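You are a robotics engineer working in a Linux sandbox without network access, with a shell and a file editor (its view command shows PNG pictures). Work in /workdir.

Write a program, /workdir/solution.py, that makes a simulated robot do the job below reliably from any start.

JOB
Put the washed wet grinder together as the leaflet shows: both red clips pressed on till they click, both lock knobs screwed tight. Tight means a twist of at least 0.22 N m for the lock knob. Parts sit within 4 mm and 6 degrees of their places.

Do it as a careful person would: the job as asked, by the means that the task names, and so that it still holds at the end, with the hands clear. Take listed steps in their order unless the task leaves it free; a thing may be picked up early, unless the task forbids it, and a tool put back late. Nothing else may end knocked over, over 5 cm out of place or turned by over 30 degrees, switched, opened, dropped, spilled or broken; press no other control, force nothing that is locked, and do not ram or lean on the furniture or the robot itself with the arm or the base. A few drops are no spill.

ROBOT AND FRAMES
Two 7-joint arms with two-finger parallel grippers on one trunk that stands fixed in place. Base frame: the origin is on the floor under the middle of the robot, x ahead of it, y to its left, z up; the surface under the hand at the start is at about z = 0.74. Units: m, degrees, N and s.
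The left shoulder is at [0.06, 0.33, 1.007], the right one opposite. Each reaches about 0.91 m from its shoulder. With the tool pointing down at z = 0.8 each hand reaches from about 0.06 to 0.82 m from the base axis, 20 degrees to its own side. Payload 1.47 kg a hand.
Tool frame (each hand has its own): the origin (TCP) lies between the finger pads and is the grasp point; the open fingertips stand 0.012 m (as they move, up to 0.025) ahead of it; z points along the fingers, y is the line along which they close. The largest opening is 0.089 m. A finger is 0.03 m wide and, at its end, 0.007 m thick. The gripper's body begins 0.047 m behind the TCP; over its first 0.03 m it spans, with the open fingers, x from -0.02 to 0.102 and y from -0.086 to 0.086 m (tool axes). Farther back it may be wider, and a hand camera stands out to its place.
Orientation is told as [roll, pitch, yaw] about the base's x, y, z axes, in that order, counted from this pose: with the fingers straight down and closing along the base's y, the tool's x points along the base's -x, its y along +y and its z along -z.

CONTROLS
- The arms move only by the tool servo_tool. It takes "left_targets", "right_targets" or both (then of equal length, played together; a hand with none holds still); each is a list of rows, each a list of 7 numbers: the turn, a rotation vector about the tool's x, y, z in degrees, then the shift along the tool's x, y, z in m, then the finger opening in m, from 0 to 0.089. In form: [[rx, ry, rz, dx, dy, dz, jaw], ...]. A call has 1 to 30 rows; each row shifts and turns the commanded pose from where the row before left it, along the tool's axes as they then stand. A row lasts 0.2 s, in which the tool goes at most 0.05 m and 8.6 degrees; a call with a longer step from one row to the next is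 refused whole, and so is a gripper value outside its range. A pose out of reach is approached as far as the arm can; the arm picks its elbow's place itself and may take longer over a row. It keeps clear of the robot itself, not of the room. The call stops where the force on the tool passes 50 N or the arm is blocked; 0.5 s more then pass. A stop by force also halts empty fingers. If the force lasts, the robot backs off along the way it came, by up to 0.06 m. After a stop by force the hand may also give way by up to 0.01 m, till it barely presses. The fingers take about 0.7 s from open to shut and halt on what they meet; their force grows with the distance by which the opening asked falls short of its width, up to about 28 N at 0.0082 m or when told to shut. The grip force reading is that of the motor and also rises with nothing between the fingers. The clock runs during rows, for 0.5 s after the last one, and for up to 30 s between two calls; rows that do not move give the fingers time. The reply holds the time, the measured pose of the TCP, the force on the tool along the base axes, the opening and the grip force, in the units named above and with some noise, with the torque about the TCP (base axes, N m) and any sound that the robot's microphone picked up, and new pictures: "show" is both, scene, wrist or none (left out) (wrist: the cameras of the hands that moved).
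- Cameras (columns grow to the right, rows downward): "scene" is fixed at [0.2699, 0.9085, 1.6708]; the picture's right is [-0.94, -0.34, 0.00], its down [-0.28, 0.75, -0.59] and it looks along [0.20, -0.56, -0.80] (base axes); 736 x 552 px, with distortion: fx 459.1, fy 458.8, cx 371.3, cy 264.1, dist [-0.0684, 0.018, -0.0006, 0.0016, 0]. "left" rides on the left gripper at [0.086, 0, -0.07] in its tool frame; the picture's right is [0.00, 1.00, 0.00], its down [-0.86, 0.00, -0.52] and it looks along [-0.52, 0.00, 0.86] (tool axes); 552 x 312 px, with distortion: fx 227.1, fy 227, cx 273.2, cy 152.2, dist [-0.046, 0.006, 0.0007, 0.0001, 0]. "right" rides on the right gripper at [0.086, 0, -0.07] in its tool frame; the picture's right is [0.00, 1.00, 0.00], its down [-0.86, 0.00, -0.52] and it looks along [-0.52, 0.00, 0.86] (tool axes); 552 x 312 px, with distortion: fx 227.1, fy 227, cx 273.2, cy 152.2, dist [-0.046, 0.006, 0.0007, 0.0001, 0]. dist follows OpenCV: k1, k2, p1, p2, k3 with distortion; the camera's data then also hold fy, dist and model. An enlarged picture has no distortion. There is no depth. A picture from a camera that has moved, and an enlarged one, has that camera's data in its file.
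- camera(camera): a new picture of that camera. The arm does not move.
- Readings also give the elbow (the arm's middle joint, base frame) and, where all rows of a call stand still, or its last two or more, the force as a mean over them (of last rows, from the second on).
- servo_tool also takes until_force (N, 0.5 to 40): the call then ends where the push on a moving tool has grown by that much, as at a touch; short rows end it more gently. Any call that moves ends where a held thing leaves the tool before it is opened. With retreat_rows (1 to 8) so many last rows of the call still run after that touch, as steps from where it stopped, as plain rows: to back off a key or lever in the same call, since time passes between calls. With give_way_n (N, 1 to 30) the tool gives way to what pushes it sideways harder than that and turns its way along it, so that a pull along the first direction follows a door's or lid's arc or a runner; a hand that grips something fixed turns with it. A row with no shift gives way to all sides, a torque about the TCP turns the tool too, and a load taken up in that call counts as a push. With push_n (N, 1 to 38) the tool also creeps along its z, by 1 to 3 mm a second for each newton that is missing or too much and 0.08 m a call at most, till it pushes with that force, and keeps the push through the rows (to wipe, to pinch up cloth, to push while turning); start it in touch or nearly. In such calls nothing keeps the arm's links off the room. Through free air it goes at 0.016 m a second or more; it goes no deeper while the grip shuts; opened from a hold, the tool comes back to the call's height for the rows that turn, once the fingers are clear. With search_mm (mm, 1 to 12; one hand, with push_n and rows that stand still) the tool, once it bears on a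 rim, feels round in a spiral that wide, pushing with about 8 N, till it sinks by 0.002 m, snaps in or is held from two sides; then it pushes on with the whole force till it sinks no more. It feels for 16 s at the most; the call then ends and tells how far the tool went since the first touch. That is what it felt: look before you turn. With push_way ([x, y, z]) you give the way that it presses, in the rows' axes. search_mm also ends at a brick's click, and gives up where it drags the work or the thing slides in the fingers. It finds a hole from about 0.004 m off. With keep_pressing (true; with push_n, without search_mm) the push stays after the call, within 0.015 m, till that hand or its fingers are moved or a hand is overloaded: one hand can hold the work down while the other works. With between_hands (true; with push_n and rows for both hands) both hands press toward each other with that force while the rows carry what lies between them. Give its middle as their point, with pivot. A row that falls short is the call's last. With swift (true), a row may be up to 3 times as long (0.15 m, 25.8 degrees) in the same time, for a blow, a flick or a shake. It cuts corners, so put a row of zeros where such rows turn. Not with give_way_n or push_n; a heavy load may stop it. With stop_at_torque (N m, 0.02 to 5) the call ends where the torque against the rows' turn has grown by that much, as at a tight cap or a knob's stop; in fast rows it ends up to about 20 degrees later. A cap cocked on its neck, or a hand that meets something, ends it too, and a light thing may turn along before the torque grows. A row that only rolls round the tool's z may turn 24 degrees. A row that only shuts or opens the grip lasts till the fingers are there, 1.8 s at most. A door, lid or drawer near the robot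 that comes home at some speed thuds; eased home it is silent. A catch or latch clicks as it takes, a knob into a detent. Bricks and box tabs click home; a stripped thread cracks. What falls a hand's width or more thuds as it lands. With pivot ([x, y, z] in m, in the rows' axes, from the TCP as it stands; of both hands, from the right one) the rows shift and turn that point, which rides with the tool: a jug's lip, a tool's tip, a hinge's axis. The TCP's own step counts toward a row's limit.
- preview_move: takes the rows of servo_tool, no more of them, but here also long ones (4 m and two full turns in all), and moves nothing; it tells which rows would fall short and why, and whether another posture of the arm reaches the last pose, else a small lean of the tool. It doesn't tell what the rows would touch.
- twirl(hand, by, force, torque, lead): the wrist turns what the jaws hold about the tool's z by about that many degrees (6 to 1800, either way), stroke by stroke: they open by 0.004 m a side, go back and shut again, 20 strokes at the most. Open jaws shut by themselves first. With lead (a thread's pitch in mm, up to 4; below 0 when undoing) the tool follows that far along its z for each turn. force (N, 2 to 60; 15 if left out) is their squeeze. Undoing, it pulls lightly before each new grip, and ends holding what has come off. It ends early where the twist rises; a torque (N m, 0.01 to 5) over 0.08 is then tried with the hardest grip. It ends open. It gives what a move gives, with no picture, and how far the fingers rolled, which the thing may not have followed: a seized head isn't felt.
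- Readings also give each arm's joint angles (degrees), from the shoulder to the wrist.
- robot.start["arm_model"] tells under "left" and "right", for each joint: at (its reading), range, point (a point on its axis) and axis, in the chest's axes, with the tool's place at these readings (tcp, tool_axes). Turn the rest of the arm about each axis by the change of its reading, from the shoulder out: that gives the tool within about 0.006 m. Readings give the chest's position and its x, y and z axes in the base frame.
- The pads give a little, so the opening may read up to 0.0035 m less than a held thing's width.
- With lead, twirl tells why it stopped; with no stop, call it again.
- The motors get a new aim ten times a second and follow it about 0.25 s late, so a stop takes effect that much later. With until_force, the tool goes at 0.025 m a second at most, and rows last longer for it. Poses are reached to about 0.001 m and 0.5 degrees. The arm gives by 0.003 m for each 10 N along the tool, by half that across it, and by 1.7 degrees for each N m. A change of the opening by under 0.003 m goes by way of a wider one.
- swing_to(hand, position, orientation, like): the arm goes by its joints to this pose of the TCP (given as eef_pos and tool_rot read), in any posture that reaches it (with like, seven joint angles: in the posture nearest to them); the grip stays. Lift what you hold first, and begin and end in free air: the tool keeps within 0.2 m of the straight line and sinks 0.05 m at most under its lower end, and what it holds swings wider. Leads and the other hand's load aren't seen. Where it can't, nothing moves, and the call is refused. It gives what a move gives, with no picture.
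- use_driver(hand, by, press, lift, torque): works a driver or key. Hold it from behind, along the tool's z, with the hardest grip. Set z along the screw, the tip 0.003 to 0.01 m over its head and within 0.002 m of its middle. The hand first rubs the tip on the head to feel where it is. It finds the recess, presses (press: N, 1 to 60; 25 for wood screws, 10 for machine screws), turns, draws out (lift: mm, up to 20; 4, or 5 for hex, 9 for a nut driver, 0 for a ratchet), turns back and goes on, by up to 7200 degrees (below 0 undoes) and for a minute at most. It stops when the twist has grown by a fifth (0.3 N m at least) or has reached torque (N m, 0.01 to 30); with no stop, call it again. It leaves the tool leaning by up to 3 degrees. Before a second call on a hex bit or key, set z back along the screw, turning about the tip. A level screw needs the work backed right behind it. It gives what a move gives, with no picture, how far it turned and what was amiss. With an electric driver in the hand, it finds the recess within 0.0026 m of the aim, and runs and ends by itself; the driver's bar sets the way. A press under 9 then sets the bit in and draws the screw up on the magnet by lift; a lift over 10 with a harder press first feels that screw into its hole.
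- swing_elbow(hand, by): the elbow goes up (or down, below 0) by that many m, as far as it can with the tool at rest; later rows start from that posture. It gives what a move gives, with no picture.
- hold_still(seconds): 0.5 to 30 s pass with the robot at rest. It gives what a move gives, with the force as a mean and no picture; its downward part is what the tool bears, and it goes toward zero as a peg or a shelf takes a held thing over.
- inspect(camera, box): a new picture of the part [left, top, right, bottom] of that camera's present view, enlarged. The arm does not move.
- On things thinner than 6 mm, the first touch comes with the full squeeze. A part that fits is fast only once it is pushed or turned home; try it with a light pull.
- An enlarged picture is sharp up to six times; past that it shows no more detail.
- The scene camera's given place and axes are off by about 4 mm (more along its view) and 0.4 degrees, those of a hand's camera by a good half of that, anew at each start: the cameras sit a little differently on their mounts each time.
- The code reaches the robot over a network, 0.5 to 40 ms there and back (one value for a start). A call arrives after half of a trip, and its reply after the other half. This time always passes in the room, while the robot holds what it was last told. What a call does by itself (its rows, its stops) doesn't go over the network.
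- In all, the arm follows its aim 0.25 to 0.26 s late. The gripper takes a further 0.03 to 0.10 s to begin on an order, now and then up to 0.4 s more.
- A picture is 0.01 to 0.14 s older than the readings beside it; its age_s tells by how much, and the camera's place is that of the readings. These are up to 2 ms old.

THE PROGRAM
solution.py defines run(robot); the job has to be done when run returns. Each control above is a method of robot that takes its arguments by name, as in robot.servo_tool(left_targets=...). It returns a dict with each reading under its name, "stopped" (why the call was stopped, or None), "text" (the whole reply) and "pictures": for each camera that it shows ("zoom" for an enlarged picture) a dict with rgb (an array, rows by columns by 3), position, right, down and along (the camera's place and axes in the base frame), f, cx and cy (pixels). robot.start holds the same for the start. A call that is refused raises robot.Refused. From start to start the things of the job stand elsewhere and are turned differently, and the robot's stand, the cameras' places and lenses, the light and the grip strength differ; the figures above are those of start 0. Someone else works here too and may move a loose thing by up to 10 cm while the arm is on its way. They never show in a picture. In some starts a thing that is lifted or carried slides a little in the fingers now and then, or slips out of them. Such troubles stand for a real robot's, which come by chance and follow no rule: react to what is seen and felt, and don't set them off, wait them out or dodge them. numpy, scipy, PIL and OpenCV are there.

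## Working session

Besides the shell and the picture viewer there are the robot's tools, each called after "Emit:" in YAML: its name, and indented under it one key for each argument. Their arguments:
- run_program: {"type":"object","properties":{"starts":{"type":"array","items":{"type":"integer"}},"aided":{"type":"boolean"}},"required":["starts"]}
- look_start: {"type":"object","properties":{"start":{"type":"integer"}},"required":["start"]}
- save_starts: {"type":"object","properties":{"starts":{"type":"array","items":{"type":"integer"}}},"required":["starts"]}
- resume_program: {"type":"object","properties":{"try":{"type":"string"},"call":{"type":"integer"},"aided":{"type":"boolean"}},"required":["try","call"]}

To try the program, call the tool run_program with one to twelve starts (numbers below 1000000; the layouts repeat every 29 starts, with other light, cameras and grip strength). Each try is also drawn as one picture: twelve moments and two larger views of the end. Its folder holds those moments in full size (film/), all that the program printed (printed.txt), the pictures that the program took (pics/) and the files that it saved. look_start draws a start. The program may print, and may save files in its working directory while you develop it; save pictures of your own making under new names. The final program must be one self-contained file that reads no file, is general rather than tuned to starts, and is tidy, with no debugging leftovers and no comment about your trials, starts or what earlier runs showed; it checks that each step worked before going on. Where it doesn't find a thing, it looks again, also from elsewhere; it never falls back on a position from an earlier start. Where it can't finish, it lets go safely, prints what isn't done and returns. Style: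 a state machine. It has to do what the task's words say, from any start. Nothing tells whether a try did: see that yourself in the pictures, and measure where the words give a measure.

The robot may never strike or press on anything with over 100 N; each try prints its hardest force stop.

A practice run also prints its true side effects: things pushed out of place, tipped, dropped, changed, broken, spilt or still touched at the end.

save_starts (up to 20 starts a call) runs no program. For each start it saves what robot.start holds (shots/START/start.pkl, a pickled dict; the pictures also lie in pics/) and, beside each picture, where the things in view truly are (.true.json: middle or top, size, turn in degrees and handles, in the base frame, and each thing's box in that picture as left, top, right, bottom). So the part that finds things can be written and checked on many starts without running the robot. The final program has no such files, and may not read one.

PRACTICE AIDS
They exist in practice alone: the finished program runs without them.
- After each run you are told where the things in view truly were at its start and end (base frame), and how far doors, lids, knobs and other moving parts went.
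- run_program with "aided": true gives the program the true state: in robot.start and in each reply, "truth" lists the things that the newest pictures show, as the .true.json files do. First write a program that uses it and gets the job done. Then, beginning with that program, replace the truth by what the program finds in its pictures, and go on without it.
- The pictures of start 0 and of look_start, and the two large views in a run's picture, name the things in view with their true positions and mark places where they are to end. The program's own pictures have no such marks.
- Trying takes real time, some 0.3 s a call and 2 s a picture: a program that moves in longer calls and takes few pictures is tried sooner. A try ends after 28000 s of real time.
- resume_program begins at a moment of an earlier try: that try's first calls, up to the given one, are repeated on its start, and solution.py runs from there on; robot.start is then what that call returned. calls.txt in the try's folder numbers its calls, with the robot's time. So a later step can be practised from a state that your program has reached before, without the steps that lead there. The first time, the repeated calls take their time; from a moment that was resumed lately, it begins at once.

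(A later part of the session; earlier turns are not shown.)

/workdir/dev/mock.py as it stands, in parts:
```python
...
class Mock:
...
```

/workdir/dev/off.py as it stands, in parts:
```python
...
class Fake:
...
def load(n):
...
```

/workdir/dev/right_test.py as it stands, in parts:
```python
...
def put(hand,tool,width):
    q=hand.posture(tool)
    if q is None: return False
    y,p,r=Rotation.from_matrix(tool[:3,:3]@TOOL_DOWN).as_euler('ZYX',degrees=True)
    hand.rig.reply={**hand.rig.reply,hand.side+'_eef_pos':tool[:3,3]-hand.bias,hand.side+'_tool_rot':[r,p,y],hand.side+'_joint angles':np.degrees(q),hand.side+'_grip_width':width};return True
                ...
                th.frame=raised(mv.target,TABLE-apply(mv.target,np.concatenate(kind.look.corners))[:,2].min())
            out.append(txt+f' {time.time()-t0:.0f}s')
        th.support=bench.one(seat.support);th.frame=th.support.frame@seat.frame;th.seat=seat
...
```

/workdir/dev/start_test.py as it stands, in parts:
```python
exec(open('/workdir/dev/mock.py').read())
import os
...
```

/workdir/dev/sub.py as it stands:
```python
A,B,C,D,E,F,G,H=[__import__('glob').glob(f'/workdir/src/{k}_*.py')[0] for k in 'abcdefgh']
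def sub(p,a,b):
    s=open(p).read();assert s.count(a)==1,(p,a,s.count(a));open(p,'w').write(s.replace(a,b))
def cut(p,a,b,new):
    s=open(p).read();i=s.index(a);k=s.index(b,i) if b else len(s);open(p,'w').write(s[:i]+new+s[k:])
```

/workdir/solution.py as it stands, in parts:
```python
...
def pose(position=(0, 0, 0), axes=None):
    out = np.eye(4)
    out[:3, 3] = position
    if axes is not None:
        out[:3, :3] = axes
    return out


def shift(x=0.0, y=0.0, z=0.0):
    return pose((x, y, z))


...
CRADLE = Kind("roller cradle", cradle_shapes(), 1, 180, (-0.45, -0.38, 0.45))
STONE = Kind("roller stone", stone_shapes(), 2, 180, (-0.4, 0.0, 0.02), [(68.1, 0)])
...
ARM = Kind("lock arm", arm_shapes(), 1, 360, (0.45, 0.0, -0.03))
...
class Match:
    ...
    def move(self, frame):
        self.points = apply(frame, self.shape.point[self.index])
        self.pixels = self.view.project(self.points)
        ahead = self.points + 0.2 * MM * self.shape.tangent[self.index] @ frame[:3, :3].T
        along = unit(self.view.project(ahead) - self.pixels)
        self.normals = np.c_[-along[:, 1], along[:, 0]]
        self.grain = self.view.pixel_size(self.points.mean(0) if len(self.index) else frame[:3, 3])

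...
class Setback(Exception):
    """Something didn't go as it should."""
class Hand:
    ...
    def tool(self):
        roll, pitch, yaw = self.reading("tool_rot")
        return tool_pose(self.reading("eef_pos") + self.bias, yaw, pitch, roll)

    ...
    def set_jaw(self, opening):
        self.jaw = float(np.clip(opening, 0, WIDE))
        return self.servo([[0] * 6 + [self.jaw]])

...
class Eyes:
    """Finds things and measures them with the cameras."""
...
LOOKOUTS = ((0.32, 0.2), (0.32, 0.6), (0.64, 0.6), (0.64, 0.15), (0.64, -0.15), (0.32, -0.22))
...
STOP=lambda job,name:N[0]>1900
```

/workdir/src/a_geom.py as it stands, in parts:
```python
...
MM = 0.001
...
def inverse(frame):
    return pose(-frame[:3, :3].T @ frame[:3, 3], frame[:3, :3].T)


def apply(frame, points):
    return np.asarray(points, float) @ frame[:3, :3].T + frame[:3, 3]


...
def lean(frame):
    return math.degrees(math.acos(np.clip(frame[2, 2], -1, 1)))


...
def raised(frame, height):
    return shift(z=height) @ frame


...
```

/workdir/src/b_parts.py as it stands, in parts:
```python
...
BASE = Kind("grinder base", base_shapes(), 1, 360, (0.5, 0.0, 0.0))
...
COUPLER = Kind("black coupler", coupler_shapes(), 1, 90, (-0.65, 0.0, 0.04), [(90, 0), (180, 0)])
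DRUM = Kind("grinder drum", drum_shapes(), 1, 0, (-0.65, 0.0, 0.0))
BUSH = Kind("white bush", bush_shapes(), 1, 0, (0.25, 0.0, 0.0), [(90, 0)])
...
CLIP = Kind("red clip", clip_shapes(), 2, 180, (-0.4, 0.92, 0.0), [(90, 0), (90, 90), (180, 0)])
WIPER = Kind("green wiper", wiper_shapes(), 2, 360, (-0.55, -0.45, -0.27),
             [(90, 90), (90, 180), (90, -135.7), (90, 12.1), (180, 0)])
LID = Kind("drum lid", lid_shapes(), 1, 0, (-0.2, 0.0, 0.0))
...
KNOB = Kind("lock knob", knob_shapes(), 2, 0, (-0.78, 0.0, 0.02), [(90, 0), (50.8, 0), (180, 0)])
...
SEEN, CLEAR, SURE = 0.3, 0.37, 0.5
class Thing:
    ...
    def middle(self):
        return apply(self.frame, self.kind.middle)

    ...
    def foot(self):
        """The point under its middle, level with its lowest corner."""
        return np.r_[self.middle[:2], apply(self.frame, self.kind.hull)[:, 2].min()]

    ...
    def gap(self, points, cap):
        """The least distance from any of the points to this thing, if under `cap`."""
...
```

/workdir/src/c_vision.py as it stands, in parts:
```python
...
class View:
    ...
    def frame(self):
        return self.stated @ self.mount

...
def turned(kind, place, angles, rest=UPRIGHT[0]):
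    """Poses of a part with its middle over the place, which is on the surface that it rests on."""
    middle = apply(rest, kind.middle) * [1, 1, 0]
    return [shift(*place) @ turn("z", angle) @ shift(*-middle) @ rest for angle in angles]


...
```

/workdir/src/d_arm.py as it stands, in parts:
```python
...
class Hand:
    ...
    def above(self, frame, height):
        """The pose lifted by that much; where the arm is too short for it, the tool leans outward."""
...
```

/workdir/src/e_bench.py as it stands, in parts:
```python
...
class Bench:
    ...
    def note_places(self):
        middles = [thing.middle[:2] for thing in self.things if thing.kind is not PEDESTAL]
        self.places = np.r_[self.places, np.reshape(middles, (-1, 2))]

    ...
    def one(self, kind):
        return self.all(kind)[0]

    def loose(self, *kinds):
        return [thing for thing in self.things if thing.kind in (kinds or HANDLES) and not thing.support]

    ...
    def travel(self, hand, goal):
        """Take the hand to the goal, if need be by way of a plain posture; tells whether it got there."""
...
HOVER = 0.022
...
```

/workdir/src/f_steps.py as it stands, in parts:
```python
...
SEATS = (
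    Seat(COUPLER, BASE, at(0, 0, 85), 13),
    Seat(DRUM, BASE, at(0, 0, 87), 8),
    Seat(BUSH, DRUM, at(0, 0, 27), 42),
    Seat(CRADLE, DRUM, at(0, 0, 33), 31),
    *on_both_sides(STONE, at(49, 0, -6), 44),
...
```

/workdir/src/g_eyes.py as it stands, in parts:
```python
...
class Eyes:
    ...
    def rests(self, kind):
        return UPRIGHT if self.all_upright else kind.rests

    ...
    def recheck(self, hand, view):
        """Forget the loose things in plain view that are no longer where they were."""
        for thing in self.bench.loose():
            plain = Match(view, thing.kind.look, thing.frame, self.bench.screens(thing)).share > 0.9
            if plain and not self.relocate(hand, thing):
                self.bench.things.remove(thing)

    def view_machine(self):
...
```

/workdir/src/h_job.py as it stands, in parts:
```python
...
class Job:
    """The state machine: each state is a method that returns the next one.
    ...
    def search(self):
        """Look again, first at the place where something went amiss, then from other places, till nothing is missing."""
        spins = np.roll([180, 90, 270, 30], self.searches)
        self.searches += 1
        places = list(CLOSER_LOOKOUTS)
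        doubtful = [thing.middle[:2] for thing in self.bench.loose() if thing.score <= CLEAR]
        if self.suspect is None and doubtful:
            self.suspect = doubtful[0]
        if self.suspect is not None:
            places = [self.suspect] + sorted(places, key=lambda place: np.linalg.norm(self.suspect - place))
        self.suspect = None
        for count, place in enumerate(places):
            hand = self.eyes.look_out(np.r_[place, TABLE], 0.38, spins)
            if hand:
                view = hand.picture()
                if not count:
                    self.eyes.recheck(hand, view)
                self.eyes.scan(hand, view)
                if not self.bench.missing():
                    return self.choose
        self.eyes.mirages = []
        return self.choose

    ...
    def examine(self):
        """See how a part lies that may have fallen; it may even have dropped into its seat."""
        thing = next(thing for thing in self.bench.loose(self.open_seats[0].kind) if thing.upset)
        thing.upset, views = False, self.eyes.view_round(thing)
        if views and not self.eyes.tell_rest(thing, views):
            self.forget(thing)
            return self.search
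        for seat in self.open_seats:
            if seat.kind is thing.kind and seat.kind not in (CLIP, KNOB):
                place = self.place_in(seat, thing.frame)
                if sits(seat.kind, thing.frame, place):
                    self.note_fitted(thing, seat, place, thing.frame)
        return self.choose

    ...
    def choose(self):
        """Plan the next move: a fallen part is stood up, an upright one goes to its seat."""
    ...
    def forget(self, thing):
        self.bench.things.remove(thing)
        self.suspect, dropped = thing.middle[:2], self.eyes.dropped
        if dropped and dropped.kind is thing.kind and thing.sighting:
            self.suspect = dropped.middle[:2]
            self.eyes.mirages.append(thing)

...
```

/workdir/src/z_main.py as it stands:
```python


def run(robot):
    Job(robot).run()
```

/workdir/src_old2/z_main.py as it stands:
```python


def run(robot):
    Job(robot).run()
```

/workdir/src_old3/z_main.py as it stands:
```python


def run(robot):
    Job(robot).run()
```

```bash
cd /workdir; export OMP_NUM_THREADS=1 OPENBLAS_NUM_THREADS=1; cat > /tmp/e.py <<'E'
exec(open('/workdir/dev/sub.py').read())
sub(H,'''        self.forget(thing)
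        self.eyes.dropped, self''','''        self.bench.things.remove(thing)
        self.eyes.dropped, self''')
sub(H,'''        doubtful = [thing.middle[:2] for thing in self.bench.loose() if thing.score <= CLEAR]
        if self.suspect is None and doubtful:
            self.suspect = doubtful[0]
''','''        doubtful = self.eyes.dropped or next((thing for thing in self.bench.loose() if thing.score <= CLEAR), None)
        if self.suspect is None and doubtful:
            self.suspect = doubtful.middle[:2]
''')
E
python /tmp/e.py; cat > dev/shelf_test.py <<'E'
exec(open('/workdir/dev/mock.py').read())
exec(open('/workdir/dev/right_test.py').read().split('rng=')[0].split('\n',1)[1])
rng=np.random.default_rng(int(sys.argv[2]))
for n in map(int,sys.argv[1].split(',')):
    V,things,log=load(n);job=Job(Fake(n));bench=job.bench;bench.things+=things;bench.note_places();m=Mock(job)
    for h in job.rig.hands: h.calibrated=True
    for seat in SEATS:
        kind=seat.kind;th=bench.loose(kind)[0]
        shelf={COUPLER:(BASE,84),BUSH:(DRUM,27),CLIP:(DRUM,27),WIPER:(DRUM,27),KNOB:(LID,10)}.get(kind)
        for rep in range({COUPLER:3,BUSH:6,CLIP:2,WIPER:1,KNOB:2}.get(kind,0)):
            rest=kind.rests[rep%len(kind.rests)] if kind in(BUSH,COUPLER) else kind.rests[rng.integers(0,len(kind.rests))]
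            sh=bench.one(shelf[0])
            for k in range(200):
                r=0.095*rng.random()**.5;a=rng.uniform(0,6.28)
                th.frame=turned(kind,apply(sh.frame,[r*math.cos(a),r*math.sin(a),shelf[1]*MM]),[rng.uniform(0,360)],rest)[0]
                P=apply(th.frame,kind.look.point)
                if bench.gap(P[P[:,2]>th.foot[2]+.004],[th])>0.001: break
            txt=f'{n} {kind.name} r{r*1000:.0f} l{lean(rest):.0f}:';t0=time.time()
            for h in job.rig.hands: put(h,h.park,0.04);h.command=h.tool
            try:
                job.effort=0;job.choose();mv=job.move;h=mv.hand
                txt+=f" {mv.thing.kind.name} {h.side} cost {mv.cost:.1f} pitch {180-lean(mv.origin@mv.grip.frame):.0f} {'seat' if job.seat else 'relay'} >{lean(mv.target):.0f}"
                txt+=' appr %s'%bench.travel(h,h.above(th.frame@mv.grip.frame,mv.grip.depth+0.072))
                put(h,raised(th.frame@mv.grip.frame,0.025),mv.grip.width);h.command=h.tool;h.load=th;th.in_hand=inverse(mv.grip.frame)
                txt+=' carry %s'%any(bench.travel(h,h.above(job.landing,job.entry+HOVER+k)) for k in(0.045,0));h.load=None
            except Setback as e: txt+=f' {e}'
            print(txt,f'{time.time()-t0:.0f}s',flush=True)
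        th.support=bench.one(seat.support);th.frame=th.support.frame@seat.frame;th.seat=seat
E
python dev/shelf_test.py 0 1 > /tmp/o1 2>&1 & python dev/shelf_test.py 8 2 > /tmp/o2 2>&1; wait; cat /tmp/o1 /tmp/o2
```

```text
0 black coupler r68 l0: black coupler left cost 4.2 pitch 0 seat >0 appr True carry True 2s
0 black coupler r93 l90: black coupler left cost 14.9 pitch 52 relay >0 appr True carry True 2s
0 black coupler r86 l180: black coupler right cost 7.4 pitch 52 relay >90 appr True carry True 1s
0 white bush r55 l0: white bush left cost 8.9 pitch 12 seat >0 appr True carry True 10s
0 white bush r64 l90: white bush right cost 14.2 pitch 34 relay >90 appr True carry True 5s
0 white bush r43 l0: white bush left cost 6.8 pitch 12 seat >0 appr True carry True 4s
0 white bush r50 l90: white bush left cost 12.3 pitch 24 relay >90 appr True carry True 4s
0 white bush r50 l0: white bush left cost 7.2 pitch 12 seat >0 appr True carry True 4s
0 white bush r68 l90: white bush left cost 13.7 pitch 34 relay >90 appr True carry True 4s
0 red clip r76 l90: no way was found to grip the red clip 51s
0 red clip r76 l180: no way was found to grip the red clip 66s
0 red clip r86 l180: no way was found to grip the red clip 45s
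0 red clip r86 l0: no way was found to grip the red clip 32s
0 green wiper r79 l180: no way was found to grip the green wiper 60s
0 green wiper r73 l90: no way was found to grip the green wiper 46s
0 lock knob r64 l51: lock knob left cost 6.7 pitch 29 relay >0 appr True carry True 1s
0 lock knob r43 l90: no way was found to grip the lock knob 28s
0 lock knob r84 l51: lock knob right cost 6.0 pitch 29 relay >0 appr True carry True 1s
0 lock knob r91 l90: lock knob right cost 10.4 pitch 12 relay >90 appr True carry True 5s
8 black coupler r49 l0: black coupler left cost 4.0 pitch 0 seat >0 appr True carry True 1s
8 black coupler r29 l90: black coupler left cost 13.2 pitch 12 relay >90 appr True carry True 3s
8 black coupler r41 l180: black coupler left cost 7.1 pitch 52 relay >90 appr True carry True 1s
8 white bush r77 l0: white bush left cost 12.1 pitch 24 seat >0 appr True carry True 6s
8 white bush r62 l90: white bush left cost 21.2 pitch 24 relay >90 appr True carry True 4s
8 white bush r76 l0: white bush left cost 12.2 pitch 24 seat >0 appr True carry True 7s
8 white bush r59 l90: no way was found to grip the white bush 11s
8 white bush r68 l0: white bush left cost 11.0 pitch 24 seat >0 appr True carry True 8s
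8 white bush r54 l90: white bush left cost 19.2 pitch 24 relay >90 appr True carry True 3s
8 red clip r73 l90: no way was found to grip the red clip 41s
8 red clip r67 l90: no way was found to grip the red clip 41s
8 red clip r74 l180: no way was found to grip the red clip 54s
8 red clip r66 l90: no way was found to grip the red clip 28s
8 green wiper r69 l90: no way was found to grip the green wiper 26s
8 green wiper r72 l180: no way was found to grip the green wiper 60s
8 lock knob r86 l90: lock knob left cost 10.2 pitch 52 relay >0 appr True carry True 1s
8 lock knob r40 l180: lock knob left cost 12.1 pitch 0 relay >180 appr True carry True 9s
8 lock knob r62 l90: lock knob left cost 8.8 pitch 0 relay >90 appr True carry True 5s
8 lock knob r50 l0: lock knob left cost 1.6 pitch 0 seat >0 appr True carry True 0s
```

```bash
cd /workdir; cat > dev/tumble.py <<'E'

PLANS={(0.27,0.91,1.67):dict(seats=range(5),drops={COUPLER:[(0,70),(-22,0),(2,1)],BUSH:[(0,45),(0,0)],CRADLE:[(0,0)],STONE:[(0,0)]}),
       (0.25,0.91,1.65):dict(seats=[0,1,2,3,10,11,12],drops={LID:[(2,0)],ARM:[(0,0)],KNOB:[(-150,-25),(0,0)]}),
       (0.22,0.97,1.66):dict(seats=[0,1,2,3,8,6],drops={WIPER:['lid',(0,0)],CLIP:[(0,0,-40)]}),
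       (-1.76,2,1.73):None,(-0.15,-0.42,1.56):None}
DROPS={}
_carry=Job.carry
def carry(self):
    hand=self.move.hand;todo=DROPS.get(hand.load.kind)
    if self.seat and todo:
        d=todo.pop(0)
        if d=='lid': goal=pose(self.bench.one(LID).middle+[-0.05,0,0.07],hand.tool[:3,:3])
        else: goal=shift(*self.bench.one(BASE).frame[:3,:3]@np.r_[d,0][:3]*MM)@hand.above(self.landing,self.entry+HOVER+0.045)
        log('FORCED DROP',d,self.bench.travel(hand,goal))
        hand.set_jaw(self.move.grip.width+0.012);hand.set_jaw(0)
        raise Setback('forced drop')
    return _carry(self)
Job.carry=carry
_run=run
def run(robot):
    global SEATS,LAYOUTS,STOP,LOOKOUTS
    plan=PLANS[min(PLANS,key=lambda k:np.linalg.norm(np.subtract(k,robot.start['pictures']['scene']['position'])))]
    if plan is None:
        LAYOUTS={};STOP=lambda job,name:name!='survey';Eyes.scan=lambda *a:None
    else:
        SEATS=tuple(SEATS[i] for i in plan['seats']);DROPS.update(plan['drops']);STOP=lambda job,name:job.searches>5 or job.effort>17 or N[0]>900 or name=='finish'
        globals()['CLOSER_LOOKOUTS']=((0.5,0.2),(0.4,0.05),(0.6,0.4))
    _run(robot)
E
python dev/build.py --aided --extra dev/tumble.py; python -c "import ast;ast.parse(open('solution.py').read())"; python -m pyflakes solution.py 2>&1 | head
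```

```text
python3.13: No module named pyflakes
```

Emit:
run_program:
  starts: [0,2,4,59,72]
  aided: true

```text
start 0: the program ran to its end; ended at 470 s after 334 calls; force stops 0; side effects: none; picture: runs/029_start0/film.png
truly, at the start (base frame, m): black coupler middle [0.283, 0.078, 0.748], turned -94.0 degrees; grinder drum middle [0.319, 0.51, 0.795], turned -96.0 degrees; white bush middle [0.227, 0.139, 0.746], turned -31.0 degrees; roller cradle middle [0.301, -0.171, 0.799], turned -81.0 degrees; roller stone middle [0.634, 0.033, 0.768], turned 146.0 degrees; green wiper middle [0.216, 0.666, 0.762], turned -53.0 degrees; roller stone middle [0.483, -0.36, 0.768], turned -71.0 degrees; green wiper middle [0.553, 0.69, 0.762], turned -95.0 degrees; drum lid middle [0.574, 0.484, 0.752], turned -179.0 degrees; lock arm middle [0.594, -0.15, 0.746], turned -84.0 degrees; red clip middle [0.3, 0.287, 0.749], turned -77.0 degrees; red clip middle [0.403, -0.037, 0.749], turned -56.0 degrees; lock knob middle [0.351, -0.343, 0.751], turned 172.0 degrees; lock knob middle [0.451, -0.127, 0.751], turned -144.0 degrees; grinder base middle [0.45, 0.184, 0.864], turned -90.0 degrees
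truly, at the end (base frame, m): black coupler middle [0.234, 0.015, 0.748], turned 162.0 degrees; grinder drum middle [0.319, 0.51, 0.795], turned -96.0 degrees; white bush middle [0.227, 0.139, 0.746], turned -31.0 degrees; roller cradle middle [0.301, -0.171, 0.799], turned -81.0 degrees; roller stone middle [0.634, 0.033, 0.768], turned 146.0 degrees; green wiper middle [0.216, 0.666, 0.762], turned -53.0 degrees; roller stone middle [0.483, -0.36, 0.768], turned -71.0 degrees; green wiper middle [0.553, 0.69, 0.762], turned -95.0 degrees; drum lid middle [0.574, 0.484, 0.752], turned -179.0 degrees; lock arm middle [0.594, -0.15, 0.746], turned -84.0 degrees; red clip middle [0.3, 0.287, 0.749], turned -77.0 degrees; red clip middle [0.403, -0.037, 0.749], turned -56.0 degrees; lock knob middle [0.351, -0.343, 0.751], turned 172.0 degrees; lock knob middle [0.451, -0.127, 0.751], turned -144.0 degrees; grinder base middle [0.45, 0.184, 0.864], turned -90.0 degrees
carry: forced drop
carry: forced drop
carry: forced drop
approach: there is no way to the black coupler
open seats 5 calls 334 real 503 cpu 55

start 2: the program ran to its end; ended at 728 s after 436 calls; force stops 0; side effects: none; picture: runs/029_start2/film.png
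truly, at the start (base frame, m): black coupler middle [0.31, 0.29, 0.748], turned -78.0 degrees; grinder drum middle [0.383, 0.45, 0.795], turned -96.0 degrees; white bush middle [0.284, 0.112, 0.746], turned -81.0 degrees; roller cradle middle [0.349, -0.202, 0.799], turned -89.0 degrees; roller stone middle [0.476, -0.084, 0.768], turned 88.0 degrees; green wiper middle [0.668, 0.653, 0.762], turned -64.0 degrees; roller stone middle [0.487, -0.235, 0.768], turned 84.0 degrees; green wiper middle [0.306, 0.617, 0.762], turned -74.0 degrees; drum lid middle [0.629, 0.471, 0.752], turned -88.0 degrees; lock arm middle [0.651, -0.18, 0.746], turned 115.0 degrees; red clip middle [0.357, 0.025, 0.749], turned 156.0 degrees; red clip middle [0.299, -0.022, 0.749], turned 111.0 degrees; lock knob middle [0.398, -0.355, 0.751], turned -13.0 degrees; lock knob middle [0.478, -0.342, 0.751], turned 92.0 degrees; grinder base middle [0.5, 0.134, 0.864], turned -90.0 degrees
truly, at the end (base frame, m): grinder drum middle [0.5, 0.181, 0.882], turned -104.0 degrees; white bush middle [0.5, 0.181, 0.86], turned -73.0 degrees; roller cradle middle [0.5, 0.18, 0.919], turned -90.0 degrees; roller stone middle [0.476, -0.084, 0.768], turned 88.0 degrees; green wiper middle [0.668, 0.653, 0.762], turned -64.0 degrees; green wiper middle [0.306, 0.617, 0.762], turned -74.0 degrees; drum lid middle [0.499, 0.18, 0.942], turned -90.0 degrees; lock arm middle [0.5, 0.091, 0.969], turned -90.0 degrees; red clip middle [0.357, 0.025, 0.749], turned 156.0 degrees; red clip middle [0.299, -0.022, 0.749], turned 111.0 degrees; lock knob middle [0.467, 0.008, 0.986], turned 59.0 degrees; grinder base middle [0.5, 0.134, 0.864], turned -90.0 degrees
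carry: forced drop
carry: forced drop
carry: forced drop
carry: forced drop
open seats 0 calls 436 real 1129 cpu 60

start 4: the program ran to its end; ended at 1071 s after 901 calls; force stops 0; side effects: wg clip1 is still touched; picture: runs/029_start4/film.png
truly, at the start (base frame, m): black coupler middle [0.316, 0.295, 0.748], turned 4.0 degrees; grinder drum middle [0.384, 0.467, 0.795], turned -98.0 degrees; white bush middle [0.338, 0.184, 0.746], turned -92.0 degrees; roller cradle middle [0.338, -0.214, 0.799], turned -91.0 degrees; roller stone middle [0.462, -0.119, 0.768], turned -89.0 degrees; green wiper middle [0.594, 0.679, 0.762], turned -21.0 degrees; roller stone middle [0.325, -0.015, 0.768], turned -35.0 degrees; green wiper middle [0.533, 0.729, 0.762], turned -159.0 degrees; drum lid middle [0.626, 0.471, 0.752], turned -90.0 degrees; lock arm middle [0.673, -0.159, 0.746], turned -16.0 degrees; red clip middle [0.307, 0.127, 0.749], turned 108.0 degrees; red clip middle [0.387, -0.095, 0.749], turned -76.0 degrees; lock knob middle [0.478, -0.238, 0.751], turned -20.0 degrees; lock knob middle [0.596, -0.314, 0.751], turned 91.0 degrees; grinder base middle [0.5, 0.134, 0.864], turned -90.0 degrees; leaflet middle [0.854, 0.177, 0.873], turned -89.0 degrees
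truly, at the end (base frame, m): grinder drum middle [0.5, 0.182, 0.882], turned -87.0 degrees; roller cradle middle [0.5, 0.182, 0.919], turned -78.0 degrees; roller stone middle [0.462, -0.119, 0.768], turned -89.0 degrees; green wiper middle [0.571, 0.193, 0.89], turned -78.0 degrees; roller stone middle [0.325, -0.015, 0.768], turned -35.0 degrees; green wiper middle [0.575, 0.454, 0.772], turned -158.0 degrees; drum lid middle [0.626, 0.471, 0.752], turned -90.0 degrees; lock arm middle [0.673, -0.159, 0.746], turned -16.0 degrees; red clip middle [0.448, 0.13, 0.862], turned -101.0 degrees; red clip middle [0.387, -0.095, 0.749], turned -76.0 degrees; lock knob middle [0.478, -0.238, 0.751], turned -20.0 degrees; lock knob middle [0.596, -0.314, 0.751], turned 91.0 degrees; grinder base middle [0.5, 0.134, 0.864], turned -90.0 degrees
lift: stopped in row 4 (left hand): the held thing left the tool; the commanded pose is now the measured one
carry: forced drop
carry: forced drop
carry: forced drop
retry: the red clip doesn't go on
retry: the red clip doesn't go on
retry: the red clip doesn't go on
open seats 1 calls 901 real 1764 cpu 87

start 59: the program ran to its end; ended at 46 s after 36 calls; force stops 0; side effects: none; picture: runs/029_start59/film.png
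truly, at the start (base frame, m): black coupler middle [0.282, 0.296, 0.748], turned 89.0 degrees; grinder drum middle [0.349, 0.497, 0.795], turned -72.0 degrees; roller cradle middle [0.312, -0.105, 0.799], turned -97.0 degrees; roller stone middle [0.484, -0.09, 0.768], turned -146.0 degrees; green wiper middle [0.466, 0.709, 0.762], turned -125.0 degrees; roller stone middle [0.364, -0.374, 0.768], turned -84.0 degrees; green wiper middle [0.339, 0.693, 0.762], turned 68.0 degrees; drum lid middle [0.638, 0.575, 0.752], turned -77.0 degrees; lock arm middle [0.552, -0.256, 0.746], turned 180.0 degrees; lock knob middle [0.273, -0.242, 0.751], turned 176.0 degrees; lock knob middle [0.36, -0.278, 0.751], turned 11.0 degrees; grinder base middle [0.45, 0.184, 0.864], turned -90.0 degrees; leaflet middle [0.737, 0.18, 0.873], turned -74.0 degrees
truly, at the end (base frame, m): black coupler middle [0.282, 0.296, 0.748], turned 89.0 degrees; grinder drum middle [0.349, 0.497, 0.795], turned -72.0 degrees; white bush middle [0.236, 0.21, 0.746], turned 97.0 degrees; roller cradle middle [0.312, -0.105, 0.799], turned -97.0 degrees; roller stone middle [0.484, -0.09, 0.768], turned -146.0 degrees; green wiper middle [0.466, 0.709, 0.762], turned -125.0 degrees; roller stone middle [0.364, -0.374, 0.768], turned -84.0 degrees; green wiper middle [0.339, 0.693, 0.762], turned 68.0 degrees; drum lid middle [0.638, 0.575, 0.752], turned -77.0 degrees; lock arm middle [0.552, -0.256, 0.746], turned 180.0 degrees; red clip middle [0.304, 0.121, 0.749], turned -37.0 degrees; red clip middle [0.291, 0.074, 0.749], turned -55.0 degrees; lock knob middle [0.273, -0.242, 0.751], turned 176.0 degrees; lock knob middle [0.36, -0.278, 0.751], turned 11.0 degrees
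open seats 14 calls 36 real 60 cpu 3

start 72: the program ran to its end; ended at 43 s after 33 calls; force stops 0; side effects: none; picture: runs/029_start72/film.png
truly, at the start (base frame, m): black coupler middle [0.417, 0.257, 0.748], turned -107.0 degrees; grinder drum middle [0.465, 0.495, 0.795], turned -99.0 degrees; white bush middle [0.425, 0.129, 0.746], turned -84.0 degrees; roller cradle middle [0.438, -0.152, 0.799], turned -92.0 degrees; roller stone middle [0.57, -0.087, 0.768], turned -79.0 degrees; green wiper middle [0.445, 0.691, 0.762], turned -73.0 degrees; roller stone middle [0.574, -0.185, 0.768], turned -79.0 degrees; green wiper middle [0.694, 0.684, 0.762], turned 171.0 degrees; drum lid middle [0.783, 0.46, 0.752], turned 2.0 degrees; lock arm middle [0.68, -0.184, 0.746], turned -90.0 degrees; red clip middle [0.385, 0.007, 0.749], turned 149.0 degrees; red clip middle [0.434, 0.195, 0.749], turned 91.0 degrees; lock knob middle [0.452, -0.43, 0.751], turned 109.0 degrees; lock knob middle [0.56, -0.368, 0.751], turned -137.0 degrees; grinder base middle [0.6, 0.134, 0.864], turned -90.0 degrees
truly, at the end (base frame, m): black coupler middle [0.417, 0.257, 0.748], turned -107.0 degrees; grinder drum middle [0.465, 0.495, 0.795], turned -99.0 degrees; white bush middle [0.425, 0.129, 0.746], turned -84.0 degrees; roller cradle middle [0.438, -0.152, 0.799], turned -92.0 degrees; roller stone middle [0.57, -0.087, 0.768], turned -79.0 degrees; green wiper middle [0.445, 0.691, 0.762], turned -73.0 degrees; roller stone middle [0.574, -0.185, 0.768], turned -79.0 degrees; green wiper middle [0.694, 0.684, 0.762], turned 171.0 degrees; drum lid middle [0.783, 0.46, 0.752], turned 2.0 degrees; lock arm middle [0.68, -0.184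, 0.746], turned -90.0 degrees; red clip middle [0.385, 0.007, 0.749], turned 149.0 degrees; red clip middle [0.434, 0.195, 0.749], turned 91.0 degrees; lock knob middle [0.452, -0.43, 0.751], turned 109.0 degrees; lock knob middle [0.56, -0.368, 0.751], turned -137.0 degrees
open seats 14 calls 33 real 55 cpu 3
```

```bash
cd /workdir; ls -la runs/029_*/z.pkl; for r in 59 72; do grep -E "place_leaflet" runs/029_start$r/log.txt; done; for r in 0 2 4; do echo "--- $r"; grep -nE "^== (search|examine|review|ease|retry)|tell_rest|perches|SETBACK|ERROR|PLAN|FORCED|heard|left at" runs/029_start$r/log.txt | sed -e 's/ Q\[[^]]*\]//' -e 's/ T\[[^]]*\]//' | head -62 | cut -c1-250; done
```

```text
-rw-r--r-- 1 agent agent  4958510 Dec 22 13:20 runs/029_start0/z.pkl
-rw-r--r-- 1 agent agent  6354418 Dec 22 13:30 runs/029_start2/z.pkl
-rw-r--r-- 1 agent agent 12767190 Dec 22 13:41 runs/029_start4/z.pkl
-rw-r--r-- 1 agent agent  2538167 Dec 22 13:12 runs/029_start59/z.pkl
-rw-r--r-- 1 agent agent  2583633 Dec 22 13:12 runs/029_start72/z.pkl
 place_leaflet 0.2s ['[523.3 208.7 0.0] h-94.3 l0.0 ']
 place_leaflet 0.1s ['[526.0 214.1 0.0] h-94.8 l0.0 true [644.2 153.4 0.0] h-74.0 l0.0 tilt0']
 place_leaflet 0.2s ['[526.8 218.9 0.0] h-95.5 l0.0 true [644.2 153.4 0.0] h-74.0 l0.0 tilt0']
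 place_leaflet 0.2s ['[604.8 156.4 -0.0] h-90.3 l0.0 true [644.2 153.4 0.0] h-74.0 l0.0 tilt0']
 place_leaflet 0.3s ['[604.6 154.9 -0.0] h-90.1 l0.0 true [644.2 153.4 0.0] h-74.0 l0.0 tilt0']
 place_leaflet 0.3s ['[643.3 168.8 0.0] h-77.0 l0.0 true [644.2 153.4 0.0] h-74.0 l0.0 tilt0']
 place_leaflet 0.3s ['[648.3 154.9 -0.0] h-73.8 l0.0 true [644.2 153.4 0.0] h-74.0 l0.0 tilt0']
 place_leaflet 0.1s ['[648.4 155.0 -0.0] h-73.8 l0.0 true [644.2 153.4 0.0] h-74.0 l0.0 tilt0']
 place_leaflet 0.3s ['[503.2 157.2 0.0] h-104.2 l0.0 ']
 place_leaflet 0.1s ['[809.7 94.2 0.0] h-102.2 l0.0 ']
 place_leaflet 0.2s ['[809.7 94.2 0.0] h-102.2 l0.0 ']
 place_leaflet 0.2s ['[809.7 94.2 0.0] h-102.2 l0.0 ']
 place_leaflet 0.2s ['[809.5 91.6 0.0] h-101.3 l0.0 ']
 place_leaflet 0.2s ['[802.1 95.5 -0.0] h-102.5 l0.0 true [804.6 95.1 0.0] h-102.0 l0.0 tilt0']
 place_leaflet 0.3s ['[801.1 97.8 -0.0] h-102.1 l0.0 true [804.6 95.1 0.0] h-102.0 l0.0 tilt0']
 place_leaflet 0.0s ['[801.0 97.8 -0.0] h-102.1 l0.0 true [804.6 95.1 0.0] h-102.0 l0.0 tilt0']
--- 0
63: PLAN 1s black coupler left cost 1.8 pitch 0  from [283.0 78.0 0.0] h-94.0 l0.0 to [450.6 230.5 84.8] h180.0 l0.0
83:FORCED DROP (0, 70) True
86:!! SETBACK forced drop
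92:== search #8 n85 real 138 cpu 6
119:== examine #10 n93 real 149 cpu 9
137:  perches ['[522.7 229.9 83.8] h-171.3 l0.0 e680 a0.76', '[522.6 229.9 84.3] h-170.7 l0.1 e709 a0.77', '[522.6 229.9 84.3] h-170.8 l0.1 e707 a0.77', '[522.6 229.9 84.3] h-170.3 l0.1 e710 a0.77']
138: tell_rest 6.0s black coupler views 6 0.82 [522.7 229.9 83.8] h-171.3 l0.0 z[-0.0 0.0 1.0] up[-0.0 0.0 1.0] true [522.0 229.0 85.0] h-170.0 l0.0 tilt0
140: PLAN 2s black coupler left cost 4.9 pitch 0  from [522.7 229.9 83.8] h-171.3 l0.0 to [450.6 230.5 84.8] h180.0 l0.0
160:FORCED DROP (-22, 0) True
163:!! SETBACK forced drop
169:== examine #17 n137 real 207 cpu 17
192:  perches ['[449.5 249.4 99.8] h-170.1 l180.0 e-29 a0.19', '[451.1 252.0 92.9] h171.9 l18.4 e668 a0.77', '[451.1 252.0 92.9] h171.8 l18.4 e668 a0.77', '[451.2 252.0 92.9] h177.3 l18.4 e634 a0.74']
193: tell_rest 5.9s black coupler views 6 0.77 [451.1 252.0 92.9] h171.9 l18.4 z[0.0 0.3 0.9] up[-0.0 0.3 0.9] true [451.0 254.0 84.0] h172.0 l0.0 tilt18
195: PLAN 2s black coupler left cost 4.5 pitch 18  from [451.1 252.0 92.9] h171.9 l18.4 to [450.6 230.5 84.8] h180.0 l0.0
216:FORCED DROP (2, 1) True
219:!! SETBACK forced drop
225:== examine #24 n187 real 273 cpu 25
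243:  perches ['[454.6 225.0 99.8] h-84.9 l180.0 e42 a0.29', '[456.2 223.2 107.8] h-85.1 l157.3 e369 a0.59', '[456.2 223.3 107.8] h-75.3 l157.3 e362 a0.59', '[456.3 223.1 107.7] h-88.0 l154.4 e408 a0.66']
244: tell_rest 7.9s black coupler views 6 0.66 [456.3 223.1 107.7] h-88.0 l154.4 z[-0.3 0.3 -0.9] up[-0.3 0.3 -0.9] true [455.0 224.0 80.0] h-166.0 l0.0 tilt26
246: PLAN 3s black coupler left cost 15.3 pitch 52 RELAY from [456.3 223.1 107.7] h-88.0 l154.4 to [228.9 11.4 25.3] h91.7 l64.4
278: left at [228.5 10.4 24.6] h91.3 l64.1 off [-0.2 -0.7 -1.1][-0.1 -0.3 -0.1]
281:== examine #34 n235 real 360 cpu 37
302:  perches ['[217.0 1.2 16.0] h-105.0 l180.0 e-96 a0.13', '[209.2 3.9 15.2] h-116.4 l179.8 e585 a0.80', '[209.2 3.9 15.2] h-116.5 l179.8 e584 a0.80', '[209.2 3.9 15.2] h-116.4 l179.8 e585 a0.80']
303: tell_rest 5.4s black coupler views 6 0.80 [209.2 3.9 15.2] h-116.4 l179.8 z[-0.0 0.0 -1.0] up[0.0 0.0 -1.0] true [209.0 3.0 0.0] h154.0 l0.0 tilt180
305: PLAN 3s black coupler right cost 19.9 pitch 0 RELAY from [209.2 3.9 15.2] h-116.4 l179.8 to [235.2 15.0 16.1] h-107.8 l179.8
336: left at [234.7 14.8 15.1] h-107.8 l179.7 off [0.3 0.4 1.0][0.0 -0.2 0.1]
339:== examine #44 n285 real 433 cpu 46
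359: tell_rest 3.8s black coupler views 6 0.72 [234.1 15.6 16.0] h71.7 l180.0 z[-0.0 -0.0 -1.0] up[-0.0 -0.0 -1.0] true [234.0 15.0 0.0] h162.0 l0.0 tilt180
361: PLAN 4s black coupler right cost 17.4 pitch 52 RELAY from [234.1 15.6 16.0] h71.7 l180.0 to [231.1 21.9 28.1] h-60.0 l90.0
370:!! SETBACK there is no way to the black coupler
376:== search #48 n321 real 490 cpu 55
--- 2
61: PLAN 2s black coupler left cost 3.5 pitch 0  from [310.0 290.0 0.0] h-78.0 l0.0 to [500.3 178.6 84.8] h-0.0 l0.0
101: left at [499.7 178.3 84.8] h-0.0 l0.5 off [-0.5 -0.3 0.2][0.3 0.1 0.0]
106: PLAN 1s grinder drum left cost 0.7 pitch 0  from [383.0 450.0 0.0] h144.0 l0.0 to [500.3 178.6 86.8] h135.0 l0.0
156: left at [500.4 180.2 86.7] h134.9 l0.4 off [0.2 -1.2 0.1][-0.1 0.2 -0.0]
161: PLAN 3s white bush left cost 3.6 pitch 0  from [284.0 112.0 0.0] h-81.0 l0.0 to [500.3 178.6 113.8] h-75.0 l0.0
202: left at [500.5 178.6 114.1] h-75.0 l0.5 off [0.9 0.5 0.9][-0.1 -0.2 0.0]
207: PLAN 0s roller cradle left cost 0.8 pitch 12  from [349.0 -202.0 0.0] h-89.0 l0.0 to [499.8 179.3 119.1] h-90.0 l0.1
246: left at [500.5 178.8 119.7] h-90.0 l0.5 off [0.5 0.5 0.5][0.1 -0.2 0.1]
251: PLAN 0s drum lid left cost 0.3 pitch 0  from [629.0 471.0 0.0] h-88.0 l0.0 to [500.1 179.4 189.2] h-90.0 l0.1
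269:FORCED DROP (2, 0) True
270:  225 t283 servo l n1  p[498.8 178.1 340.3] F[-0.5 0.1 -0.4] w51.4 g0 heard: thud
272:!! SETBACK forced drop
278:== examine #49 n230 real 373 cpu 15
296:  perches ['[514.9 193.9 113.2] h-0.5 l0.0 e-89 a0.10', '[499.8 178.7 188.4] h-91.1 l0.5 e644 a0.82', '[498.9 179.1 188.5] h-89.1 l2.8 e506 a0.73', '[499.5 178.5 188.8] h-90.4 l0.6 e639 a0.82']
297: tell_rest 2.0s drum lid views 6 0.82 [499.8 178.7 188.4] h-91.1 l0.5 z[-0.0 -0.0 1.0] up[-0.0 0.0 1.0] true [500.0 180.0 190.0] h-90.0 l0.0 tilt0
299: PLAN 0s lock arm right cost 1.8 pitch 0  from [688.0 -259.3 0.0] h115.0 l0.0 to [500.3 178.6 221.8] h-90.0 l0.0
321:FORCED DROP (0, 0) True
322:  271 t348 servo r n1  p[499.4 75.0 342.5] F[0.8 0.0 -0.6] w52.2 g0 heard: thud
324:!! SETBACK forced drop
330:== examine #56 n276 real 438 cpu 17
349:  perches ['[500.2 179.3 234.8] h-90.3 l0.0 e-37 a0.22', '[500.2 178.3 220.2] h-90.4 l0.6 e824 a0.81', '[500.2 178.3 220.2] h-90.4 l0.6 e824 a0.81', '[500.2 178.3 220.2] h-90.4 l0.8 e820 a0.80']
350: tell_rest 5.9s lock arm views 6 0.81 [500.2 178.3 220.2] h-90.4 l0.6 z[-0.0 0.0 1.0] up[0.0 0.0 1.0] true [500.0 178.5 221.0] h-90.0 l0.0 tilt0
352: PLAN 0s lock knob right cost 2.1 pitch 0  from [398.0 -355.0 0.0] h-13.0 l0.0 to [467.2 6.6 234.9] h-15.0 l0.0
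374:FORCED DROP (-150, -25) True
375:  318 t418 servo r n1  p[443.0 154.7 346.8] F[0.2 -0.2 0.6] w43.9 g0 heard: thud, thud
376:  319 t419 servo r n1  p[443.0 154.7 346.8] F[0.6 -0.2 0.9] w0.0 g22 heard: thud
377:!! SETBACK forced drop
383:== search #63 n323 real 515 cpu 25
419: PLAN 0s lock knob right cost 3.1 pitch 0  from [477.8 -343.2 0.0] h92.0 l0.0 to [467.2 6.6 234.9] h90.0 l0.0
439:FORCED DROP (0, 0) True
442:!! SETBACK forced drop
448:== examine #70 n368 real 631 cpu 54
468:  perches ['[467.7 4.5 234.8] h177.1 l0.0 e5 a0.20', '[466.9 6.9 244.0] h170.8 l26.5 e253 a0.63', '[468.4 5.7 242.6] h-173.4 l19.1 e169 a0.52', '[467.0 6.0 243.3] h175.2 l21.5 e193 a0.55']
469: tell_rest 5.0s lock knob views 6 0.63 [466.9 6.9 244.0] h170.8 l26.5 z[0.2 -0.4 0.9] up[0.2 -0.4 0.9] true [469.0 4.0 235.0] h77.0 l0.0 tilt26
471: PLAN 0s lock knob right cost 4.5 pitch 26  from [466.9 6.9 244.0] h170.8 l26.5 to [467.2 6.6 234.9] h165.0 l0.0
521: left at [467.4 7.5 237.6] h165.0 l0.6 off [-0.0 -0.4 1.9][0.5 0.0 0.0]
--- 4
63: PLAN 2s black coupler left cost 3.3 pitch 0  from [316.0 295.0 0.0] h4.0 l0.0 to [500.9 180.2 84.9] h-0.1 l0.0
82:!! SETBACK stopped in row 4 (left hand): the held thing left the tool; the commanded pose is now the measured one
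88:== search #7 n83 real 132 cpu 6
116:== examine #9 n92 real 143 cpu 8
140: tell_rest 3.5s black coupler views 6 0.83 [317.8 292.7 -0.0] h6.8 l0.0 z[0.0 -0.0 1.0] up[-0.0 0.0 1.0] true [317.0 293.0 0.0] h7.0 l0.0 tilt0
142: PLAN 2s black coupler right cost 3.3 pitch 0  from [317.8 292.7 -0.0] h6.8 l0.0 to [500.9 180.2 84.9] h-0.1 l0.0
185: left at [499.5 180.9 84.8] h0.1 l0.4 off [-0.9 0.8 -0.9][0.2 0.1 -0.0]
190: PLAN 1s grinder drum left cost 0.5 pitch 0  from [385.3 466.5 -0.0] h127.0 l0.0 to [500.9 180.2 86.9] h134.9 l0.0
237: left at [500.6 182.1 86.9] h134.9 l0.4 off [1.1 -0.8 0.1][-0.0 0.1 -0.0]
242: PLAN 6s white bush left cost 8.3 pitch 24  from [339.0 184.2 -0.0] h-92.0 l0.0 to [500.9 180.2 113.9] h-120.1 l0.0
284: left at [500.8 181.9 113.6] h-120.1 l0.4 off [-0.5 0.1 -0.1][-0.2 0.1 0.0]
289: PLAN 0s roller cradle left cost 0.8 pitch 12  from [338.0 -214.0 0.0] h-91.0 l0.0 to [500.4 181.6 119.7] h-90.1 l0.0
328: left at [501.5 180.8 119.8] h-90.1 l0.4 off [0.6 0.7 0.4][-0.3 0.0 -0.0]
333: PLAN 0s green wiper left cost 1.6 pitch 0  from [533.4 742.0 0.0] h-159.0 l0.0 to [560.8 181.3 126.9] h-90.1 l0.1
352:FORCED DROP lid True
355:!! SETBACK forced drop
361:== search #57 n291 real 453 cpu 25
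382:== examine #59 n297 real 463 cpu 28
399:  perches ['[575.0 466.6 10.0] h-158.5 l0.0 e570 a0.66', '[575.1 466.5 9.2] h-158.5 l0.3 e530 a0.69', '[575.1 466.5 9.2] h-158.5 l0.3 e530 a0.69', '[575.1 466.5 9.2] h-158.6 l0.3 e530 a0.69']
400: tell_rest 10.4s green wiper views 6 0.72 [575.0 466.6 10.0] h-158.5 l0.0 z[-0.0 0.0 1.0] up[-0.0 0.0 1.0] true [575.1 467.0 10.0] h-158.0 l0.0 tilt0
402: PLAN 0s green wiper left cost 2.6 pitch 0  from [585.0 669.6 0.0] h-21.0 l0.0 to [560.8 181.3 126.9] h-90.1 l0.1
420:FORCED DROP (0, 0) True
423:!! SETBACK forced drop
429:== examine #66 n338 real 538 cpu 39
445:  perches ['[560.6 180.9 140.4] h-90.2 l0.1 e38 a0.29', '[560.7 180.9 127.2] h-90.2 l0.2 e571 a0.71', '[560.7 180.9 127.2] h-90.2 l0.2 e571 a0.71', '[560.0 176.8 127.4] h-89.1 l5.9 e255 a0.46']
446: tell_rest 9.5s green wiper views 6 0.71 [560.7 180.9 127.2] h-90.2 l0.2 z[-0.0 0.0 1.0] up[0.0 0.0 1.0] true [560.0 181.0 128.0] h-90.0 l0.0 tilt0
448: PLAN 1s red clip left cost 2.6 pitch 0  from [307.5 127.1 -0.0] h108.7 l0.0 to [500.5 102.2 172.4] h89.9 l0.1
469:FORCED DROP (0, 0, -40) True
472:!! SETBACK forced drop
478:== examine #73 n381 real 616 cpu 50
496:  perches ['[500.1 101.3 176.9] h89.2 l0.1 e67 a0.32', '[500.2 101.3 181.0] h89.3 l0.8 e444 a0.79', '[500.2 101.3 181.1] h89.3 l0.9 e439 a0.78', '[500.1 101.6 181.1] h89.0 l1.6 e463 a0.78']
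497: tell_rest 5.0s red clip views 6 0.78 [500.1 101.6 181.2] h89.1 l1.5 z[-0.0 -0.0 1.0] up[0.0 -0.0 1.0] true [499.0 101.0 182.0] h-31.0 l0.0 tilt90
499: PLAN 1s red clip left cost 5.2 pitch 2  from [500.1 101.6 181.2] h89.1 l1.5 to [500.5 102.2 172.4] h89.9 l0.1
539:== retry #83 n436 real 687 cpu 57
563:== retry #89 n455 real 715 cpu 58
587:== retry #95 n474 real 752 cpu 58
611:== retry #101 n493 real 792 cpu 59
635:== retry #107 n512 real 843 cpu 59
659:== retry #113 n531 real 896 cpu 60
660:!! SETBACK the red clip doesn't go on
673: left at [501.0 101.2 175.1] h89.2 l3.1 off [1.2 -1.4 -5.4][0.1 0.3 -0.1]
678:== review #120 n541 real 930 cpu 60
692: PLAN 1s red clip right cost 5.5 pitch 4  from [501.3 102.2 180.9] h90.3 l3.8 to [502.1 103.5 173.0] h90.9 l0.2
736:== retry #130 n590 real 1044 cpu 65
760:== retry #136 n609 real 1093 cpu 65
784:== retry #142 n628 real 1143 cpu 66
808:== retry #148 n647 real 1190 cpu 66
832:== retry #154 n666 real 1242 cpu 67
856:== retry #160 n685 real 1292 cpu 68
857:!! SETBACK the red clip doesn't go on
870: left at [501.5 103.8 177.1] h90.5 l6.7 off [0.5 -0.7 -4.8][-0.2 0.1 0.1]
875:== review #167 n695 real 1325 cpu 68
889: PLAN 1s red clip left cost 7.3 pitch 22  from [502.1 105.3 182.8] h91.6 l9.6 to [504.2 103.5 173.5] h92.9 l0.2
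901: PLAN 1s red clip right cost 5.6 pitch 3  from [502.0 107.5 184.3] h91.9 l3.3 to [504.2 103.5 173.5] h92.9 l0.2
943:== retry #179 n751 real 1457 cpu 76
967:== retry #185 n770 real 1505 cpu 76
991:== retry #191 n789 real 1555 cpu 77
1015:== retry #197 n808 real 1602 cpu 78
1039:== retry #203 n827 real 1641 cpu 78
1063:== retry #209 n846 real 1675 cpu 79
1064:!! SETBACK the red clip doesn't go on
1077: left at [499.9 107.2 177.2] h92.2 l1.2 off [-0.5 0.5 -5.5][0.0 -0.2 0.0]
```

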